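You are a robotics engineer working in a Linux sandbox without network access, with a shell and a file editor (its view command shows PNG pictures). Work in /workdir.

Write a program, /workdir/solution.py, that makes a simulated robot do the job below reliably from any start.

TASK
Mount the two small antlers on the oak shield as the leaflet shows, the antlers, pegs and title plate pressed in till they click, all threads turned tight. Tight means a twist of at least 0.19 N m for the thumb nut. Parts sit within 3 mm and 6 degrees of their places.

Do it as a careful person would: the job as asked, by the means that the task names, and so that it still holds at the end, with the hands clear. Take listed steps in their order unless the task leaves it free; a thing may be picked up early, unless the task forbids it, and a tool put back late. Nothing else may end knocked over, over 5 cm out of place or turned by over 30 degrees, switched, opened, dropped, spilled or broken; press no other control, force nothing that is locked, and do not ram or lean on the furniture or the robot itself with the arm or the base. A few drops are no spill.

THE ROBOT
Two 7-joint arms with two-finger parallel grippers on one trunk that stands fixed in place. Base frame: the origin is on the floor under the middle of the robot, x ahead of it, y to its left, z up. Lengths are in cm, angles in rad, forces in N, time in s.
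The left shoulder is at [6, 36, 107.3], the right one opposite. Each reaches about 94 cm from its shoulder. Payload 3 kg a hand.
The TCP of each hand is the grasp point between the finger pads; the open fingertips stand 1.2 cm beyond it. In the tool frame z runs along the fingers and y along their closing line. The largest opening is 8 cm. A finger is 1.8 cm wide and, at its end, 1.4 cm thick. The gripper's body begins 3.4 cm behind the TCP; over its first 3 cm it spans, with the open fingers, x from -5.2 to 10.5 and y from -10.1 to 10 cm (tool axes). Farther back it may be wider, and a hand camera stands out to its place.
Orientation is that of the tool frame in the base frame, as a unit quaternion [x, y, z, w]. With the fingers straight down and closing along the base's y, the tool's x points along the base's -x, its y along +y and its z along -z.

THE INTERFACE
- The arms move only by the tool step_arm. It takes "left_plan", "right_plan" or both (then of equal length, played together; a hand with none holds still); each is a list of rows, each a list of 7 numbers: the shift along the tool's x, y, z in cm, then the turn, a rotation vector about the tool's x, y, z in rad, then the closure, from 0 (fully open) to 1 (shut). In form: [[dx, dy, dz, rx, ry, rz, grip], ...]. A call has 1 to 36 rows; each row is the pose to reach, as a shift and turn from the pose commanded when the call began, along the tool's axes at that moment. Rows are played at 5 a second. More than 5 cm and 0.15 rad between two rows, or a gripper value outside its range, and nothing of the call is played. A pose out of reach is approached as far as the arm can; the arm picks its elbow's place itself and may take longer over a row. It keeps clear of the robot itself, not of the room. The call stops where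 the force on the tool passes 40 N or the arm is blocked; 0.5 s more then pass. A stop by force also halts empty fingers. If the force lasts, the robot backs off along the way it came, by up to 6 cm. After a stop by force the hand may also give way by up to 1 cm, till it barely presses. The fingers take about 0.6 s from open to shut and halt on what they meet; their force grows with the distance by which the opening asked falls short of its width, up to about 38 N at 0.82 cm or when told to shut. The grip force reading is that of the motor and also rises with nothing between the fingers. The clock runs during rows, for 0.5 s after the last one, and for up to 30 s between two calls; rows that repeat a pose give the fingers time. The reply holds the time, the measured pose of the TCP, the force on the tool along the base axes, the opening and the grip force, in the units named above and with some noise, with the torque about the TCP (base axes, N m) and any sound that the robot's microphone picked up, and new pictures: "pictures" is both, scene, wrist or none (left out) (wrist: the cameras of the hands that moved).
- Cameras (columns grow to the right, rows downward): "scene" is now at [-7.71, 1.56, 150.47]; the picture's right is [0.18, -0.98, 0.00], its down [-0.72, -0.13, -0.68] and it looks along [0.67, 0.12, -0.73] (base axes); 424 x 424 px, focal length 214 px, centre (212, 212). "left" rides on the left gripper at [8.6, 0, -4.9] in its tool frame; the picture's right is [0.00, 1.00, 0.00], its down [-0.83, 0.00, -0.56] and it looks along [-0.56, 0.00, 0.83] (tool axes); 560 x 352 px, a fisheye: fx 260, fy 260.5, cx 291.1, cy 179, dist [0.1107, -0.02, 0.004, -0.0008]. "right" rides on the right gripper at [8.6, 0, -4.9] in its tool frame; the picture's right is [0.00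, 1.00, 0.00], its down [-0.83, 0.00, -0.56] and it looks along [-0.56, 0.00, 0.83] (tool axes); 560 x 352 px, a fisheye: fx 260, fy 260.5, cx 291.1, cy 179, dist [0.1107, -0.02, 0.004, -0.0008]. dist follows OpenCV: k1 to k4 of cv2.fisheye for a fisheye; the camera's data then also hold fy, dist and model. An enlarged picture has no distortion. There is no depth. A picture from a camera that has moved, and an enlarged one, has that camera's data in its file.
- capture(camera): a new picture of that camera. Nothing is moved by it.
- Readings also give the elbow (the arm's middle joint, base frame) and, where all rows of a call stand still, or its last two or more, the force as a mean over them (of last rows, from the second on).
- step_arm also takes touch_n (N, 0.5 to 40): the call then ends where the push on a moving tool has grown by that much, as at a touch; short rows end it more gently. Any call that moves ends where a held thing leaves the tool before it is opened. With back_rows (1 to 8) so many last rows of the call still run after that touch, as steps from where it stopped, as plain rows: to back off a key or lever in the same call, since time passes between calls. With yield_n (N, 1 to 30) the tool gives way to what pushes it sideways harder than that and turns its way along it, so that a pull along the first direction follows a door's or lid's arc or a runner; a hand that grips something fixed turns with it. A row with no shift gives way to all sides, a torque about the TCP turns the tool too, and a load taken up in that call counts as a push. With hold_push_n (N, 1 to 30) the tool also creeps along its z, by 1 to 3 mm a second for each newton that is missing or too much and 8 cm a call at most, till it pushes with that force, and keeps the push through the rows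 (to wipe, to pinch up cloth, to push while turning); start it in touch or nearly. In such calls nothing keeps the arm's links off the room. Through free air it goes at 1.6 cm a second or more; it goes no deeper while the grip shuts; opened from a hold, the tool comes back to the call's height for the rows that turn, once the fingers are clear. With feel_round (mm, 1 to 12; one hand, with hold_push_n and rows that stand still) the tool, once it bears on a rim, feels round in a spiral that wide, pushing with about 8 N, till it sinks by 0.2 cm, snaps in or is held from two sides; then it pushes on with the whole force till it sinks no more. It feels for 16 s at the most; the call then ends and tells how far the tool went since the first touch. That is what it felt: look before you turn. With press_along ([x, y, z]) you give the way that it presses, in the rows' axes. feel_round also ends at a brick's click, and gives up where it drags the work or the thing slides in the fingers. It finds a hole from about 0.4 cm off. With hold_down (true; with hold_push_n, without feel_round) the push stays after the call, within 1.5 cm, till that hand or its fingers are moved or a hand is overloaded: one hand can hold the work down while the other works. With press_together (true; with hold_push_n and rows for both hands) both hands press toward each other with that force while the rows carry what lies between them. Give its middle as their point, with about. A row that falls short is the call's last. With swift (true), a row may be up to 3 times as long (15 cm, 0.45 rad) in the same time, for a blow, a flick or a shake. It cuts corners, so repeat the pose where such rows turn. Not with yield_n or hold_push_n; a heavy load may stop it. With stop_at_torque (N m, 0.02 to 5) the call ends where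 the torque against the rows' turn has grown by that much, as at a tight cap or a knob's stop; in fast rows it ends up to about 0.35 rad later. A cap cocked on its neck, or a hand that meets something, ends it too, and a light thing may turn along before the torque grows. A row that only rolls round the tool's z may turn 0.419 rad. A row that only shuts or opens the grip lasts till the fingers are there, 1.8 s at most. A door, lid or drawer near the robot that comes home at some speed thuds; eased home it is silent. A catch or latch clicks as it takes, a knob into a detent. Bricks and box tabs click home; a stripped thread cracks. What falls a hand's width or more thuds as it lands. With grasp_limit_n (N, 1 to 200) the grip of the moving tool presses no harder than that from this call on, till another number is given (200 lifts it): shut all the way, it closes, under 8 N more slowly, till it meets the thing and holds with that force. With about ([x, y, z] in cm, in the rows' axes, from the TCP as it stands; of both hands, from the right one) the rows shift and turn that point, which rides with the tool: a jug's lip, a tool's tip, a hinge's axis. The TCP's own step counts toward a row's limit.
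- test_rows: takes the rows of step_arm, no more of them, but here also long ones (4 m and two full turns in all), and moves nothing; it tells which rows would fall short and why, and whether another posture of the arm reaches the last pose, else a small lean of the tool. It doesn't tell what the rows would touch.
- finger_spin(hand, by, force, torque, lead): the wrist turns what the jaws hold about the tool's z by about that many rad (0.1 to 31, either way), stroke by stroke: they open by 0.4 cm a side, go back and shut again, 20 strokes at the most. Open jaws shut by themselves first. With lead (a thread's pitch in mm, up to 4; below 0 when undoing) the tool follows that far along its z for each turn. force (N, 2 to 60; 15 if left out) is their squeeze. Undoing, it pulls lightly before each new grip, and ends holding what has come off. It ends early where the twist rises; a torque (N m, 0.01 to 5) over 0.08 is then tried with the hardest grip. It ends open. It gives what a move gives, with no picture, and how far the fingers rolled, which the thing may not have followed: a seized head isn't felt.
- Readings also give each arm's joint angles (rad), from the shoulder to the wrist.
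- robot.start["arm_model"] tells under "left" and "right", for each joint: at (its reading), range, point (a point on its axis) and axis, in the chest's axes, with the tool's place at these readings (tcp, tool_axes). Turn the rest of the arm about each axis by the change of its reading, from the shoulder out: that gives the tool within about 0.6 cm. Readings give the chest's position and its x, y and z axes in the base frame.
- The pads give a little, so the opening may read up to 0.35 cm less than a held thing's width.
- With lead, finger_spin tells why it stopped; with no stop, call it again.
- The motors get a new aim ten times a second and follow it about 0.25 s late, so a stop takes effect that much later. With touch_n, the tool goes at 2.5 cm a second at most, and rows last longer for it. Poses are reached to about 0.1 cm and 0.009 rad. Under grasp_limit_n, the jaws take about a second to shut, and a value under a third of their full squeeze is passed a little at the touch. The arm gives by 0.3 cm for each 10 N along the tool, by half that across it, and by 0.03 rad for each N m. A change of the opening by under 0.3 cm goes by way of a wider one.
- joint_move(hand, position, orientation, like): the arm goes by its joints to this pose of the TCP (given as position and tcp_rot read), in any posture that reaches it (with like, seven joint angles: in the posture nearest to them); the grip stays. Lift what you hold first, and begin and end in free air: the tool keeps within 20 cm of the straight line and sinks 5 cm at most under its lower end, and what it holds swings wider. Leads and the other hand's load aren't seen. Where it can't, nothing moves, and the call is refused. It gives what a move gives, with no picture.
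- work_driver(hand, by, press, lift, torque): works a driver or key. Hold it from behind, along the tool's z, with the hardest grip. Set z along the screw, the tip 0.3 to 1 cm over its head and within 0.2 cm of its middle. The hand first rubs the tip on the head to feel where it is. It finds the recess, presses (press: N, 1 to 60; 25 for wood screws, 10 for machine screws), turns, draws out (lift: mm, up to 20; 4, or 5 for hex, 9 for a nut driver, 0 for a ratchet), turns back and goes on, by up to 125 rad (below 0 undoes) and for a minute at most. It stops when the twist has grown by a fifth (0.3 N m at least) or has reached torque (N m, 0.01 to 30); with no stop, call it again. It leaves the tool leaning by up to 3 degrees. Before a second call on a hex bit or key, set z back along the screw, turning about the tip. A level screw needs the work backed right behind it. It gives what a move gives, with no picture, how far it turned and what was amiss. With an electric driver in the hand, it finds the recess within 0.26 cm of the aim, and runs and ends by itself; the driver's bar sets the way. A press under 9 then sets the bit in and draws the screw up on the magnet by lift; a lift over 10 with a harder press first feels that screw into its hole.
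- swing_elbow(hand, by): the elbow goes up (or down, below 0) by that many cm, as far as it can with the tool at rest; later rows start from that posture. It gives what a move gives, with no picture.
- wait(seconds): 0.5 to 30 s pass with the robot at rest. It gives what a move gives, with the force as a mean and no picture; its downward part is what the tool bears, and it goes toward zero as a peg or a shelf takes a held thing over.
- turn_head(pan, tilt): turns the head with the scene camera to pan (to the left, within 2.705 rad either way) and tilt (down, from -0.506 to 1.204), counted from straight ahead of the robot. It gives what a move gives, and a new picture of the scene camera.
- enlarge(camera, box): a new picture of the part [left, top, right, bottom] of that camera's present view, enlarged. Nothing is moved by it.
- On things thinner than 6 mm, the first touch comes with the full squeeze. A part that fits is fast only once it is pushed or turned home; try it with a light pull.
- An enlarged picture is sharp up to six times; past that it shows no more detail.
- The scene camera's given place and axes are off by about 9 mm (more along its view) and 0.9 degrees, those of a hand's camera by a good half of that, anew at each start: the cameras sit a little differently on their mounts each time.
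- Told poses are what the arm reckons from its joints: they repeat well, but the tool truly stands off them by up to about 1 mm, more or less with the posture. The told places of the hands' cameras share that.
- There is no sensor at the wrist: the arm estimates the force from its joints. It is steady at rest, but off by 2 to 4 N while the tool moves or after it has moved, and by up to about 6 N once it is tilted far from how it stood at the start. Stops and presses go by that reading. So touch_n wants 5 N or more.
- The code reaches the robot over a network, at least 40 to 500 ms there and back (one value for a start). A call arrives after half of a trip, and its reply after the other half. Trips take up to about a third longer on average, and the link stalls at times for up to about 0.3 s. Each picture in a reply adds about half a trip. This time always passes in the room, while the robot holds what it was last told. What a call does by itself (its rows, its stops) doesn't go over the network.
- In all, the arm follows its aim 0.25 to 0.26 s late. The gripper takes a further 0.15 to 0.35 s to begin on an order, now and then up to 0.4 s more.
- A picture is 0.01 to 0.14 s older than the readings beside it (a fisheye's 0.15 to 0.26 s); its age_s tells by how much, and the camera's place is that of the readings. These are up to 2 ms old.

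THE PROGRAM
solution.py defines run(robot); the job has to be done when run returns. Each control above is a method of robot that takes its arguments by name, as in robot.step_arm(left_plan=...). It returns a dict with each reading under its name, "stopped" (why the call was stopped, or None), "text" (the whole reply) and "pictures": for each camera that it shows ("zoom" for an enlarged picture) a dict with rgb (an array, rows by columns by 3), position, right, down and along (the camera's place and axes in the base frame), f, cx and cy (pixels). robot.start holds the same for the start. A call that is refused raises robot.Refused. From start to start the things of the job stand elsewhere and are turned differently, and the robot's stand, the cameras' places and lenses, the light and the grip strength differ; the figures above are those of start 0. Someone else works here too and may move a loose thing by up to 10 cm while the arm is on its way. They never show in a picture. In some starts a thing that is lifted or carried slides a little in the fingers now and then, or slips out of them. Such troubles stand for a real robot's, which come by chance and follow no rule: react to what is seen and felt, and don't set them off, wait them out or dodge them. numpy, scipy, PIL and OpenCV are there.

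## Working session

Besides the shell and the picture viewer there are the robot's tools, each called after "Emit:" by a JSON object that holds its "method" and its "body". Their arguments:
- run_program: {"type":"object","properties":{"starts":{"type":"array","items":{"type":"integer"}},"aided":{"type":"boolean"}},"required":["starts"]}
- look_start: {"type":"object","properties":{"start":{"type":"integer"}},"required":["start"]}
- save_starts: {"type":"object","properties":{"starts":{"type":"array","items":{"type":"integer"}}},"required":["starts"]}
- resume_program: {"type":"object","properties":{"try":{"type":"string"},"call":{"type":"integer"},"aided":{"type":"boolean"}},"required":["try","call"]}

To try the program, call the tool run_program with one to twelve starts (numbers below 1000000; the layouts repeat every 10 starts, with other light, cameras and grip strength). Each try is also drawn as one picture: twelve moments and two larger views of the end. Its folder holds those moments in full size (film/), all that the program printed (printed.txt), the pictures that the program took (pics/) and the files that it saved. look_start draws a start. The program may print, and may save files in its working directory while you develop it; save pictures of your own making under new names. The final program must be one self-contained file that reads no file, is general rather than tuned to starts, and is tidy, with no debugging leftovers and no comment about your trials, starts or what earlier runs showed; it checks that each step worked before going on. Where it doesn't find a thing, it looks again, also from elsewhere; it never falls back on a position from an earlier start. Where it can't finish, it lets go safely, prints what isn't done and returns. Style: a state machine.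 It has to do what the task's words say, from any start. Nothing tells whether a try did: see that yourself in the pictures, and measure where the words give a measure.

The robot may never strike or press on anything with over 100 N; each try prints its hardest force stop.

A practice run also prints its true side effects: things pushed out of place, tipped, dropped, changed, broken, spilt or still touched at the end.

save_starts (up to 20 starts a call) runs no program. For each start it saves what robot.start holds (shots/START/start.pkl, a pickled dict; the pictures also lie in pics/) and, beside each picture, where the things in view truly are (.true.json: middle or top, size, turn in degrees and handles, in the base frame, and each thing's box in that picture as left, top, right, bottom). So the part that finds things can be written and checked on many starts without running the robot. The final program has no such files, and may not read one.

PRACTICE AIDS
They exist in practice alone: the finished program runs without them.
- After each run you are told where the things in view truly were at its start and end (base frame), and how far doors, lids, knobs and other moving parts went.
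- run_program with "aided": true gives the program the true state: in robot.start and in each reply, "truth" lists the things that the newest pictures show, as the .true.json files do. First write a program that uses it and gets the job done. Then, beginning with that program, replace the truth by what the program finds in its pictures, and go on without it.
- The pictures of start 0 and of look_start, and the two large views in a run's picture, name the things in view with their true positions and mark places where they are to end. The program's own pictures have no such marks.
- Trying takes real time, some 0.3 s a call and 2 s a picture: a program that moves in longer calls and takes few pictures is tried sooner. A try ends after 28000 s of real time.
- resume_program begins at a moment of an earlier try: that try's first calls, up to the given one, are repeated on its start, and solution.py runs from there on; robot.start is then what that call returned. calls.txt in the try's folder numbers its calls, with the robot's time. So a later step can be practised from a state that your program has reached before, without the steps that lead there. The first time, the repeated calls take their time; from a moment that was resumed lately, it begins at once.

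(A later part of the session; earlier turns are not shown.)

View /workdir/pics/a.png

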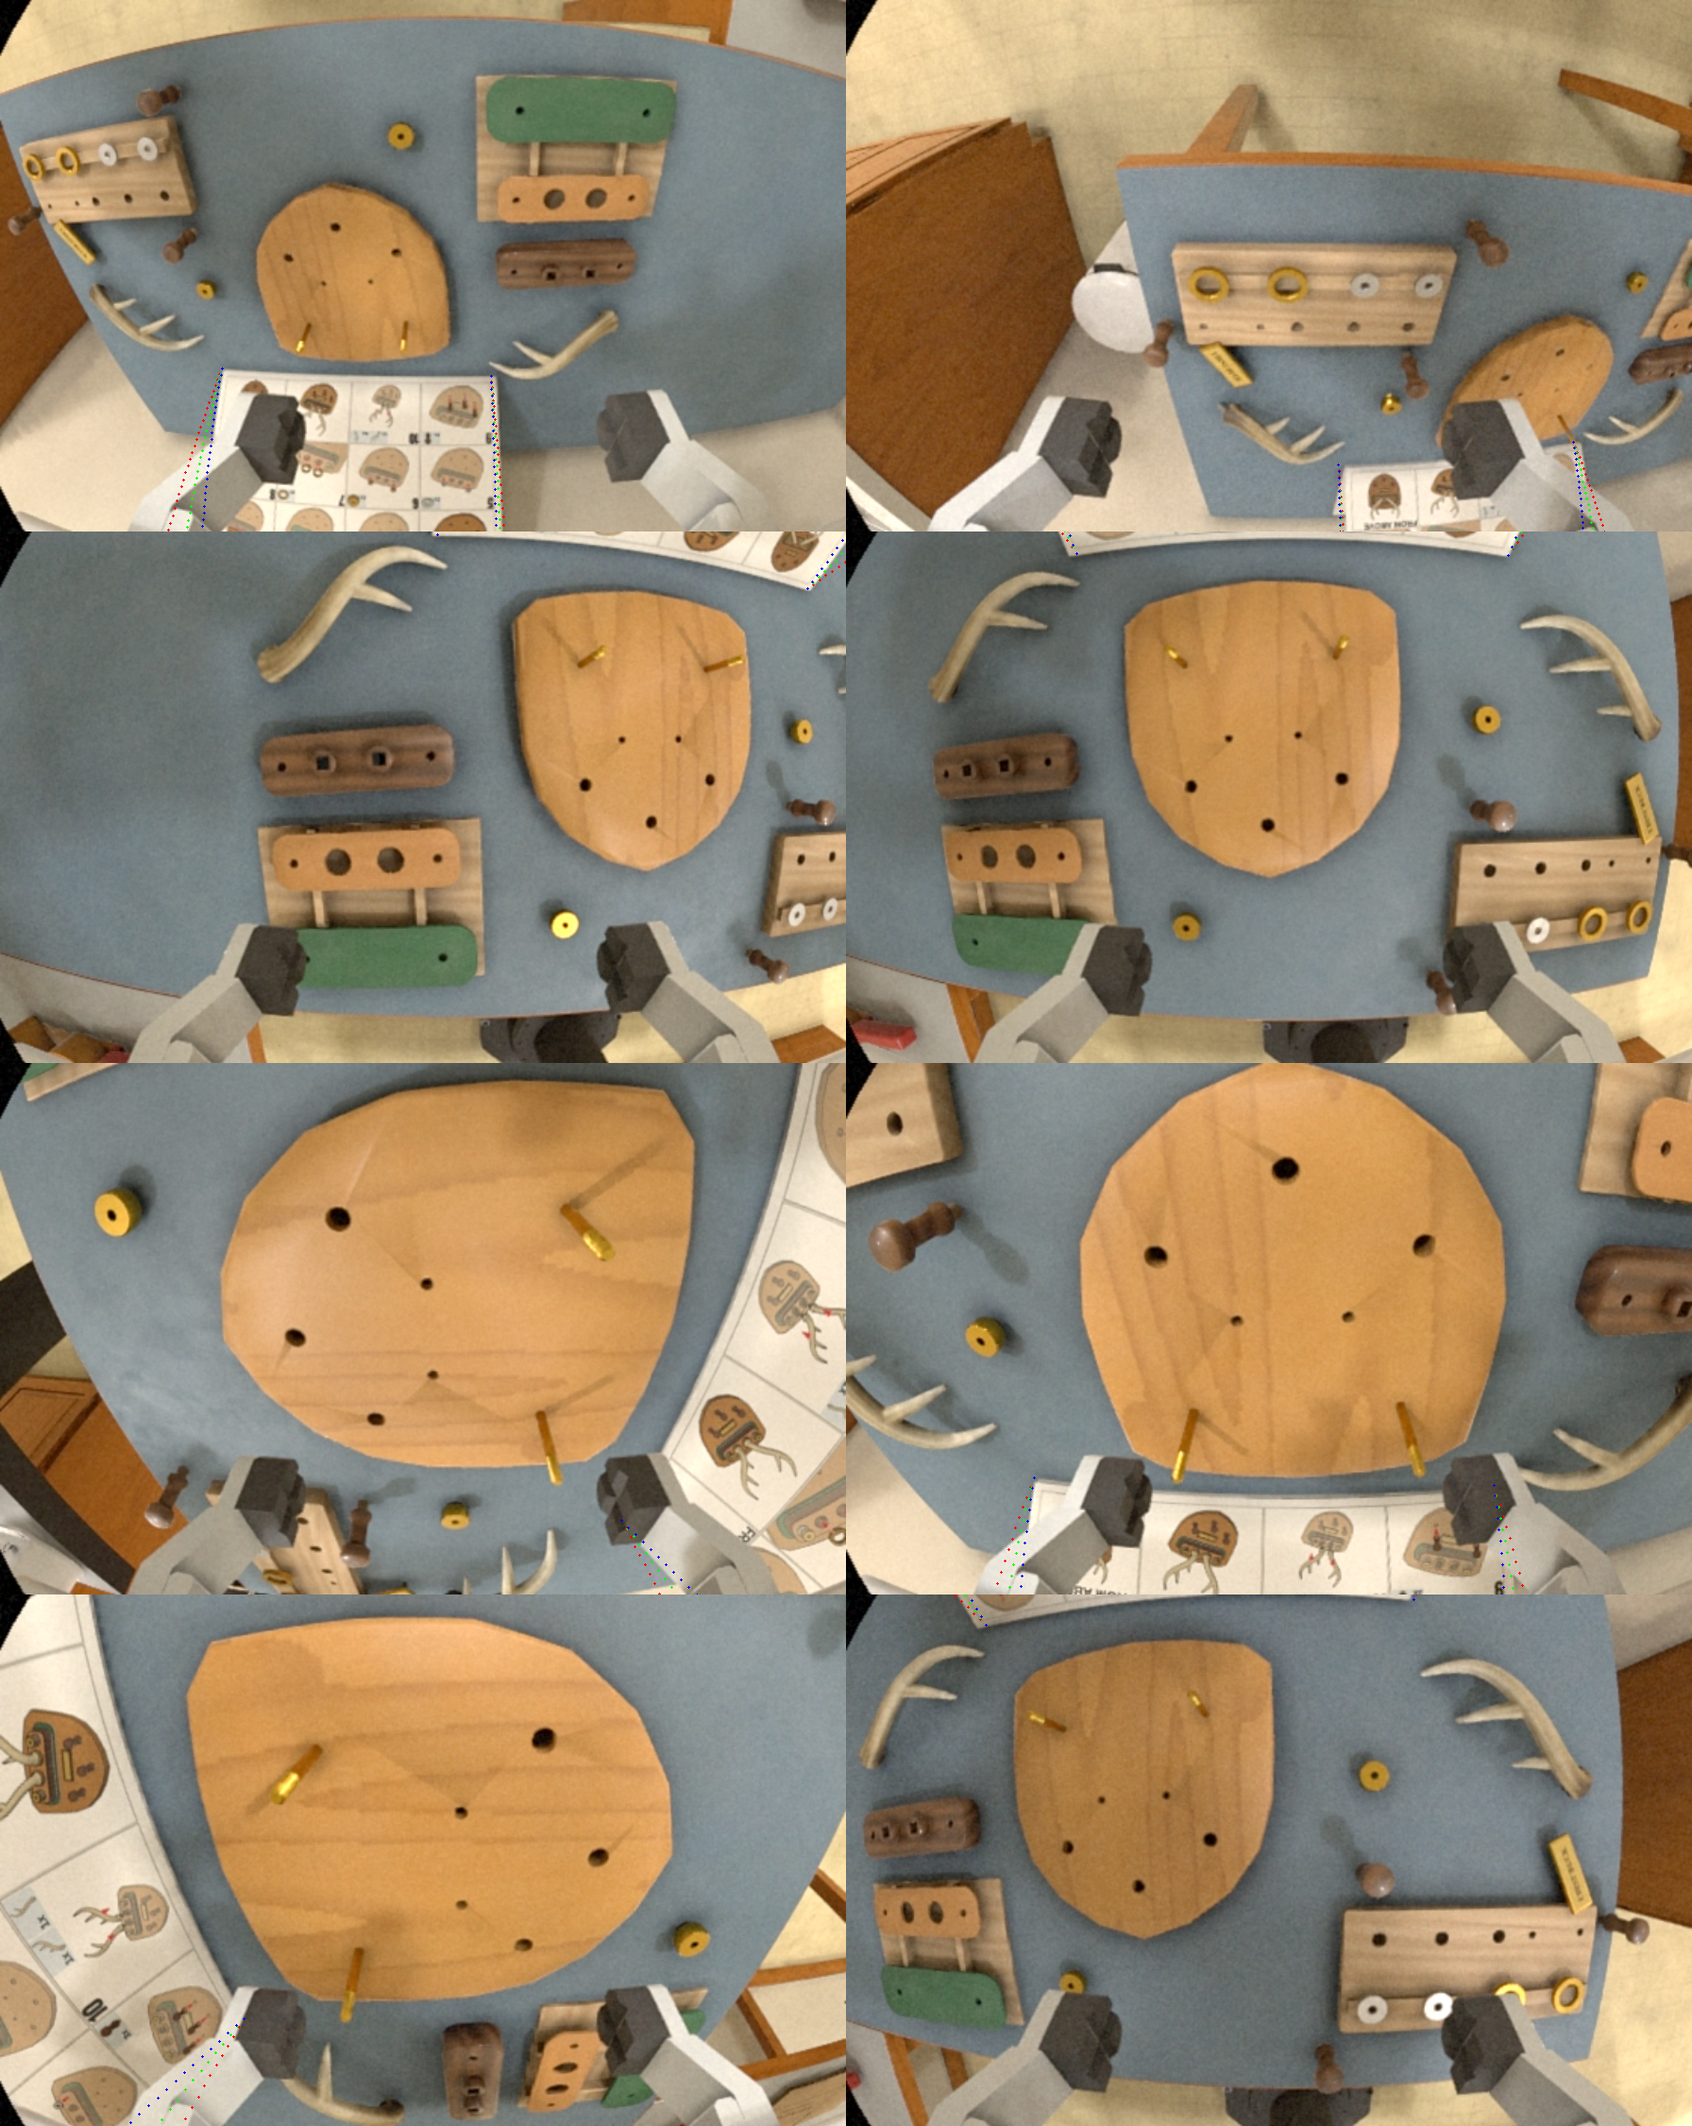

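```bash
cd /workdir; cat dev/e3.py dev/e8.py dev/e9.py; head -c 3000 runs/006_start1/printed.txt; echo ......; cut -c1-330 runs/012_start1/printed.txt | head -40; cut -c1-400 runs/011_start0/printed.txt | tail -22
```

```text
def run(robot):
    b=B(robot)
    T=things(robot.start)
    def get(n): return [np.array(t['centre']) for t in T if t['name']==n]
    def test(h,p,R):
        p0,R0=b.pose(h); d=R0.T@(np.array(p)-p0); w=Rot.from_matrix(R0.T@R).as_rotvec()
        r=robot.test_rows(**{h+'_plan':[[*map(float,d),*map(float,w),0.]]}); print(p,{k:v for k,v in r.items() if k not in('truth',)})
    test('left',[84,36,81],ori()); test('left',[86,36,81],ori()); test('left',[88,36,81],ori())
    test('left',[93,36,76],ori(0,0.8));test('left',[94.5,36,76],ori(0,0.8));test('left',[96,36,76],ori(0,0.8))
    # view the left hand with the right camera
    b.move('left',[55,20,100],ori(0,0))
    X=np.array([55,20,103.])
    b.move('right',[55,-15,100],ori(1.57,0))
    b.aim('right',X,36,ori(1.5708,1.5708-0.594)); print(b.pose('right')[0])
    for yaw in (0,-1.5708,-3.1416,1.5708):
        if yaw==1.5708: b.move('left',[55,20,100],ori(-1,0))
        b.move('left',[55,20,100],ori(yaw,0)); print(b.last['left_joint angles']); b.zoom('right',X,14,'hand %s'%yaw); b.log[-1]['other']=b.pose('left')
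    b.move('left',[55,20,100],ori(0,0),grip=1.0,hold=4);  b.zoom('right',X-[0,0,2],6,'hand shut'); b.log[-1]['other']=b.pose('left')
    b.move('left',[55,20,100],ori(-1.5708,0),grip=1.0,hold=4);  b.zoom('right',X-[0,0,2],6,'hand shut'); b.log[-1]['other']=b.pose('left')
    b.zoom('left',b.pose('left')[0],3,'own shut')
    b.move('left',[55,20,100],ori(-1.5708,0),grip=0.7,hold=4); b.zoom('left',b.pose('left')[0],3,'own 0.7'); print(b.last['text'])
    b.save()
def press(L,push,feel,n=3):
    return L.play([[0.0]*6+[L.grip]]*n,hold_push_n=push,**({'feel_round':feel} if feel else {}))
def body(R,L,Q):
    Q.go(hand_pose([45,-45,100],-0.3))
    L.grip=1-4.6/8
    L.go(hand_pose([66,27,95],0.0),rest=1); L.look(); sh=tr(R,'shield'); bl=tr(R,'block'); ys=np.radians(sh['yaw'])
    S=flat(*sh['centre'][:2],74,ys)@flat(0,-0.77,0); B=flat(*bl['centre'][:2],80.0,ys)
    for k,(w,b) in enumerate(zip([(64.3,-4.1),(64.4,-10.9)],BOSSES)):
        st=apply(B,[*b,0])
        p=np.array([*w,77.35]); y=best_yaw(L,p,np.pi/2); G=hand_pose(p,y)
        L.grip=1-4.8/8
        L.go(shifted(G,[0,0,11])); L.go(shifted(G,[0,0,2])); L.settle(G); say('collar down',L)
        L.jaws(0,20); say('shut',L)
        L.go(shifted(G,[0,0,10]),rest=1); L.zoom(L.pose[:3,3]-[0,0,1],2.5); show(R,'collar')
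        P=hand_pose(st+[0,0,1.05+0.4],best_yaw(L,st,ys))
        L.go(shifted(P,[0,0,5])); L.settle(P); L.zoom(L.pose[:3,3]-[0,0,1],3); say('over',L); show(R,'collar')
        r=L.go(shifted(P,[0,0,-1.3]),pace=0.2,touch_n=6); say('lowered',L)
        L.jaws(4.6); L.go(shifted(L.pose,[0,0,7]),rest=1); L.zoom(st,3); say('left',L); show(R,'collar','shield')
    p=np.array([58.5,-7.2,76.25]); y=best_yaw(L,p,np.radians(-83)); G=hand_pose(p,y)
    L.grip=1-4/8
    L.go(shifted(G,[0,0,12])); L.go(shifted(G,[0,0,2])); L.settle(G); say('plate down',L)
    L.jaws(0); say('shut',L)
    L.go(shifted(G,[0,0,12]),rest=1); L.look(); show(R,'plate')
    P=hand_pose([*S[:2,3],76.0+2.25+0.4],y+ys-np.radians(-83)); print('roll',L.split(P))
    L.go(shifted(P,[0,0,10])); L.go(shifted(P,[0,0,2])); L.settle(P); L.look(); L.zoom(apply(L.pose,[2.8,0,2]),2); say('over',L); show(R,'plate','shield')
    r=L.go(shifted(P,[0,0,-1.7]),pace=0.15,touch_n=6); say('lowered',L); L.look(); show(R,'plate','shield')
    for f in(10,15,20,25,30):
        r=press(L,f,0,10); say('press %d'%f,L); L.look(); show(R,'plate','shield')
        if 'click' in r['text']: print(r['text']); break
    L.jaws(4); L.go(shifted(L.pose,[0,0,9]),rest=1); L.look(); show(R,'plate','shield')
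    for k,(w,b) in enumerate(zip([(79.0,8.7),(56.9,9.5)],PEG_HOLES)):
        st=apply(S,[*b,2.0])
        p=np.array([*w,79.0]); G=hand_pose(p,best_yaw(L,p,np.pi/2))
        L.grip=1-4.4/8
        L.go(shifted(G,[0,0,9])); L.go(shifted(G,[0,0,3])); L.settle(G); say('peg down',L)
        L.jaws(0); say('shut',L)
        L.go(shifted(G,[0,0,9]),rest=1); L.zoom(L.pose[:3,3]-[0,0,2.5],3.5); show(R,'peg')
        P=hand_pose(st+[0.25*k,0,5.0+0.4],best_yaw(L,st,ys))
        L.go(shifted(P,[0,0,7])); L.settle(P); L.zoom(L.pose[:3,3]-[0,0,4.5],2.5); say('over',L); show(R,'peg')
        r=L.go(shifted(P,[0,0,-1.7]),pace=0.15,touch_n=6); say('lowered',L); L.look(); show(R,'peg','shield')
        if k: r=press(L,10,4); say('felt',L); L.look(); show(R,'peg','shield')
        for f in(10,15,20,25,30):
            r=press(L,f,0,10); say('press %d'%f,L); L.look(); show(R,'peg','shield')
            if 'click' in r['text']: break
        L.jaws(4.4); L.go(shifted(L.pose,[0,0,9]),rest=1); L.look(); show(R,'peg','shield')
def body(R,L,Q):
    S=flat(81.3,17.2,74,np.radians(-87))@flat(0,-0.77,0)
    st=apply(S,[6.2,6.3,5.6]); G=leaned(L,st,0.4,True); print(st,reach(L,G))
    Q.go(hand_pose([50,-35,100],-0.3))
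    L.grip=1-3/8
    L.go(shifted(G,[-6,0,14]),rest=1); L.look(); L.go(shifted(G,[0,0,5]),rest=1); L.look(); L.settle(G); L.jaws(0); say('stud',L); L.look(); show(R,'shield')
    d=unit([6-st[0],36-st[1],0])
    for k in range(1,5):
        L.go(shifted(G,2.0*k*d),pace=0.5,rest=2); say('drag',L); L.look(); show(R,'shield','nut','peg')
    L.jaws(3); L.go(shifted(L.pose,[0,0,10]),rest=1); L.look(); show(R,'shield')
    L.go(hand_pose([70,45,98],np.pi/2),rest=1); L.look()
    L.go(hand_pose([60,40,100],0))
    for p,q,lean in (((69.6,-27.2),(56,-8),0.0),((74.4,-1.8),(77,-15),0.4)):
        G=leaned(Q,np.array([*p,79.0]),lean,lean>0); Q.grip=1-4.4/8
        Q.go(shifted(G,[0,0,9]),rest=1); Q.look(); Q.go(shifted(G,[0,0,3])); Q.settle(G); Q.jaws(0,20); say('peg',Q)
        Q.go(shifted(G,[0,0,9]),rest=1); Q.look(); show(R,'peg')
        D=leaned(Q,np.array([*q,79.0]),lean,lean>0)
        Q.go(shifted(D,[0,0,9])); Q.go(shifted(D,[0,0,1])); Q.go(shifted(D,[0,0,-0.3]),pace=0.15,touch_n=5); say('put',Q); Q.look(); show(R,'peg')
        Q.jaws(4.4); Q.go(shifted(Q.pose,[0,0,9]),rest=1); Q.look(); show(R,'peg')
[84, 36, 81] {'stopped': None, 'text': 'every row is in reach', 'every row is in reach': '', 'pictures': {}}
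[86, 36, 81] {'stopped': None, 'text': 'every row is in reach', 'every row is in reach': '', 'pictures': {}}
[88, 36, 81] {'stopped': None, 'text': 'left hand would fall short: row 1 (row 1: the arm is stretched; short by 1.7 cm and 0.0 rad; no clear posture reaches the last pose from here; it does with the tool turned by [0.0, -0.524, 0.0] rad about the base axes)', 'left hand would fall short': 'row 1 (row 1: the arm is stretched; short by 1.7 cm and 0.0 rad; no clear posture reaches the last pose from here; it does with the tool turned by [0.0, -0.524, 0.0] rad about the base axes)', 'pictures': {}}
[93, 36, 76] {'stopped': None, 'text': 'every row is in reach', 'every row is in reach': '', 'pictures': {}}
[94.5, 36, 76] {'stopped': None, 'text': 'every row is in reach', 'every row is in reach': '', 'pictures': {}}
[96, 36, 76] {'stopped': None, 'text': 'left hand would fall short: row 1 (row 1: the arm is stretched; short by 1.0 cm and 0.017 rad; no clear posture reaches the last pose from here)', 'left hand would fall short': 'row 1 (row 1: the arm is stretched; short by 1.0 cm and 0.017 rad; no clear posture reaches the last pose from here)', 'pictures': {}}
[ 55.12  -7.06 107.37]
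[0.131, -0.009, 0.187, 2.274, 0.002, 0.874, 0.316]
zoom 1 hand 0 [191, 76, 394, 279] (560, 560, 3) 666.0
[0.138, -0.007, 0.178, 2.272, 0.002, 0.88, -1.258]
zoom 2 hand -1.5708 [191, 76, 394, 279] (560, 560, 3) 666.0
[0.145, -0.009, 0.171, 2.276, -0.002, 0.873, -2.822]
zoom 3 hand -3.1416 [191, 76, 394, 279] (560, 560, 3) 666.0
[0.129, -0.01, 0.185, 2.278, 0.003, 0.871, 1.88]
zoom 4 hand 1.5708 [191, 76, 394, 279] (560, 560, 3) 666.0
zoom 5 hand shut [246, 116, 340, 210] (560, 560, 3) 1518.2
zoom 6 hand shut [246, 116, 340, 210] (560, 560, 3) 1518.2
zoom 7 own shut [213, 223, 372, 352] (560, 560, 3) 800.3
zoom 8 own 0.7 [213, 223, 372, 352] (560, 560, 3) 800.3
time: 34.1
left_position: [55.0, 20.01, 100.03]
left_tcp_rot: [0.706, 0.708, 0.001, 0.001]
left_contact_force: [-0.3, 1.9, -0.2]
left_mean force: [-0.23, 1.77, -0.29]
left_ft_torque: [-0.31, -0.16, -0.15]
left_width: 2.42
left_gripper_force: 0.0
left_joint angles: [0.141, -0.01, 0.173, 2.276, 0.0, 0.873, -1.255]
left_elbow: [13.5, 33.5, 138.98]
right_position: [55.12, -7.09, 107.33]
right_tcp_rot: [-0.622, 0.626, 0.332, 0.335]
right_contact_force: [0.1, 0.9, -1.4]
right_mean force: [0.15, 0.81, -1.44]
right_ft_torque: [0.3, 0.03, -0.17]
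right_width: 8.01
right_gripper_force: 0.0
right_joint angles: [0.279, -0.01, 0.045, 2.238, 1.236, 0.983, -2.026]
right_elbow: [13.52, -33.4, 138.99]
left joints allow a turn about the tool's z of: [2.269, -3.316]
chest position: [-0.0, -0.0, 107.31]
chest axes: [[1.0, 0.0, 0.0], [0.0, 1.0, 0.0], [0.0, 0.0, 1.0]]
head pan, tilt: [0.075, 0.59]
......
[87.15 11.3  79.6 ] left hand would fall short: row 1 (row 1: joint 7 at its end (1 is at the shoulder); short by 6.7 cm and 0.401 rad; another posture of the arm reaches the last pose)
11 stud t 14.8 [87.12 11.31 79.6 ] w 0.59 gf 22.0 F [0.38 2.32 0.02] T [-0.41, 0.1, -0.12] 
     truth oak shield [81.3, 17.2, 77.5] -87.0 0 [74.0, 81.0]
13 drag t 16.6 [85.22 11.8  79.57] w 0.59 gf 22.1 F [ 2.42 -3.35  0.24] T [0.08, -0.03, 0.02] 
     truth oak shield [79.9, 18.0, 77.5] -91.0 0 [74.0, 81.0]
     truth thumb nut [63.9, 24.2, 74.8] 166.0 0 [74.0, 75.6]
     truth thumb nut [82.3, -2.2, 74.8] 9.0 0 [74.0, 75.6]
     truth hanging peg [58.1, 1.2, 76.9] -157.0 0 [74.0, 79.8]
     truth hanging peg [69.6, -27.2, 76.9] -122.0 0 [74.0, 79.8]
     truth hanging peg [74.4, -1.8, 76.9] 162.0 0 [74.0, 79.8]
15 drag t 18.7 [83.35 12.52 79.56] w 0.59 gf 21.9 F [ 2.91 -2.8   0.77] T [0.01, -0.07, -0.02] 
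     truth oak shield [78.6, 19.1, 77.5] -96.0 0 [74.0, 81.0]
     truth thumb nut [63.9, 24.2, 74.8] 166.0 0 [74.0, 75.6]
     truth thumb nut [82.3, -2.2, 74.8] 9.0 0 [74.0, 75.6]
     truth hanging peg [58.1, 1.2, 76.9] -157.0 0 [74.0, 79.8]
     truth hanging peg [69.6, -27.2, 76.9] -122.0 0 [74.0, 79.8]
     truth hanging peg [74.4, -1.8, 76.9] 162.0 0 [74.0, 79.8]
17 drag t 21.5 [81.43 13.05 79.59] w 0.59 gf 22.6 F [ 2.4   0.34 -0.31] T [-0.1, 0.02, -0.12] 
     truth oak shield [77.3, 20.0, 77.5] -100.0 0 [74.0, 81.1]
     truth thumb nut [63.9, 24.2, 74.8] 166.0 0 [74.0, 75.6]
     truth thumb nut [82.3, -2.2, 74.8] 9.0 0 [74.0, 75.6]
     truth hanging peg [58.1, 1.2, 76.9] -157.0 0 [74.0, 79.8]
     truth hanging peg [69.6, -27.2, 76.9] -122.0 0 [74.0, 79.8]
     truth hanging peg [74.4, -1.8, 76.9] 162.0 0 [74.0, 79.8]
19 drag t 23.6 [79.51 13.63 79.64] w 0.59 gf 21.7 F [ 0.7  -0.44  0.29] T [-0.17, 0.02, -0.01] 
     truth oak shield [75.9, 20.8, 77.5] -104.0 0 [74.0, 81.1]
     truth thumb nut [63.0, 25.0, 74.8] 166.0 0 [74.0, 75.6]
     truth thumb nut [82.3, -2.2, 74.8] 9.0 0 [74.0, 75.6]
     truth hanging peg [58.1, 1.2, 76.9] -157.0 0 [74.0, 79.8]
     truth hanging peg [69.6, -27.2, 76.9] -122.0 0 [74.0, 79.8]
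     truth hanging peg [74.4, -1.8, 76.9] 162.0 0 [74.0, 79.8]
     truth oak shield [75.9, 20.8, 77.5] -104.0 0 [74.0, 81.0]
34 peg t 47.0 [ 69.59 -27.17  79.07] w 2.24 gf 21.9 F [-1.49  0.47  0.86] T [0.03, -0.09, 0.0] 
     truth hanging peg [58.1, 1.2, 76.9] -157.0 0 [74.0, 79.8]
     truth hanging peg [69.7, -27.3, 85.8] -122.0 1 [82.9, 88.8]
     truth hanging peg [74.4, -1.8, 76.9] 162.0 0 [74.0, 79.8]
   STOP 39 stopped in row 9 (right hand): the force on the tool changed by as much as was asked; the commanded pose now lies on the row's line, as far along as the tool got
39 put t 53.3 [56.03 -7.98 79.04] w 2.24 gf 22.1 F [-1.  -0.6  0.6] T [0.1, -0.1, 0.04] stopped in row 9 (right hand): the force on the tool changed by as much as was asked; the commanded pose now lies on the row's line, as far along as the tool got
     truth hanging peg [58.1, 1.2, 76.9] -157.0 0 [74.0, 79.8]
     truth hanging peg [56.0, -8.0, 76.9] -101.0 1 [74.0, 79.8]
     truth hanging peg [74.0, 19.7, 78.9] -68.0 0 [76.0, 81.8]
     truth hanging peg [74.3, 32.1, 77.6] -18.0 3 [74.6, 80.6]
     truth hanging peg [76.8, -10.3, 76.9] -6.0 0 [74.0, 79.8]
109 press 20 t 788.1 [74.45 32.1  79.66] w 2.22 gf 37.6 F [-6.05 -1.19 19.46] T [0.1, 0.19, 0.02] 
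     truth oak shield [69.2, 26.4, 77.5] 85.0 0 [74.0, 81.0]
     truth hanging peg [74.0, 19.7, 78.9] -68.0 0 [76.0, 81.8]
     truth hanging peg [74.3, 32.1, 77.6] -18.0 4 [74.6, 80.6]
     truth hanging peg [76.8, -10.3, 76.9] -6.0 0 [74.0, 79.8]
111 press 25 t 791.6 [74.48 32.11 79.64] w 2.22 gf 38.5 F [-6.44 -0.58 24.41] T [0.11, 0.18, 0.02] 
     truth oak shield [69.2, 26.4, 77.5] 85.0 0 [74.0, 81.0]
     truth hanging peg [74.0, 19.7, 78.9] -68.0 0 [76.0, 81.8]
     truth hanging peg [74.3, 32.1, 77.6] -18.0 4 [74.6, 80.6]
     truth hanging peg [76.8, -10.3, 76.9] -6.0 0 [74.0, 79.8]
113 press 30 t 795.2 [74.54 32.11 79.62] w 2.22 gf 37.8 F [-7.88 -0.01 29.06] T [0.04, 0.17, -0.06] 
     truth oak shield [69.2, 26.4, 77.5] 85.0 0 [74.0, 81.0]
     truth hanging peg [74.0, 19.7, 78.9] -68.0 0 [76.0, 81.8]
     truth hanging peg [74.4, 32.1, 77.6] -18.0 5 [74.6, 80.6]
     truth hanging peg [76.8, -10.3, 76.9] -6.0 0 [74.0, 79.8]
     truth oak shield [69.2, 26.4, 77.5] 85.0 0 [74.0, 81.0]
     truth hanging peg [74.0, 19.7, 78.9] -68.0 0 [76.0, 81.8]
     truth hanging peg [74.3, 32.1, 77.6] -17.0 3 [74.7, 80.6]
     truth hanging peg [76.8, -10.3, 76.9] -6.0 0 [74.0, 79.8]
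```

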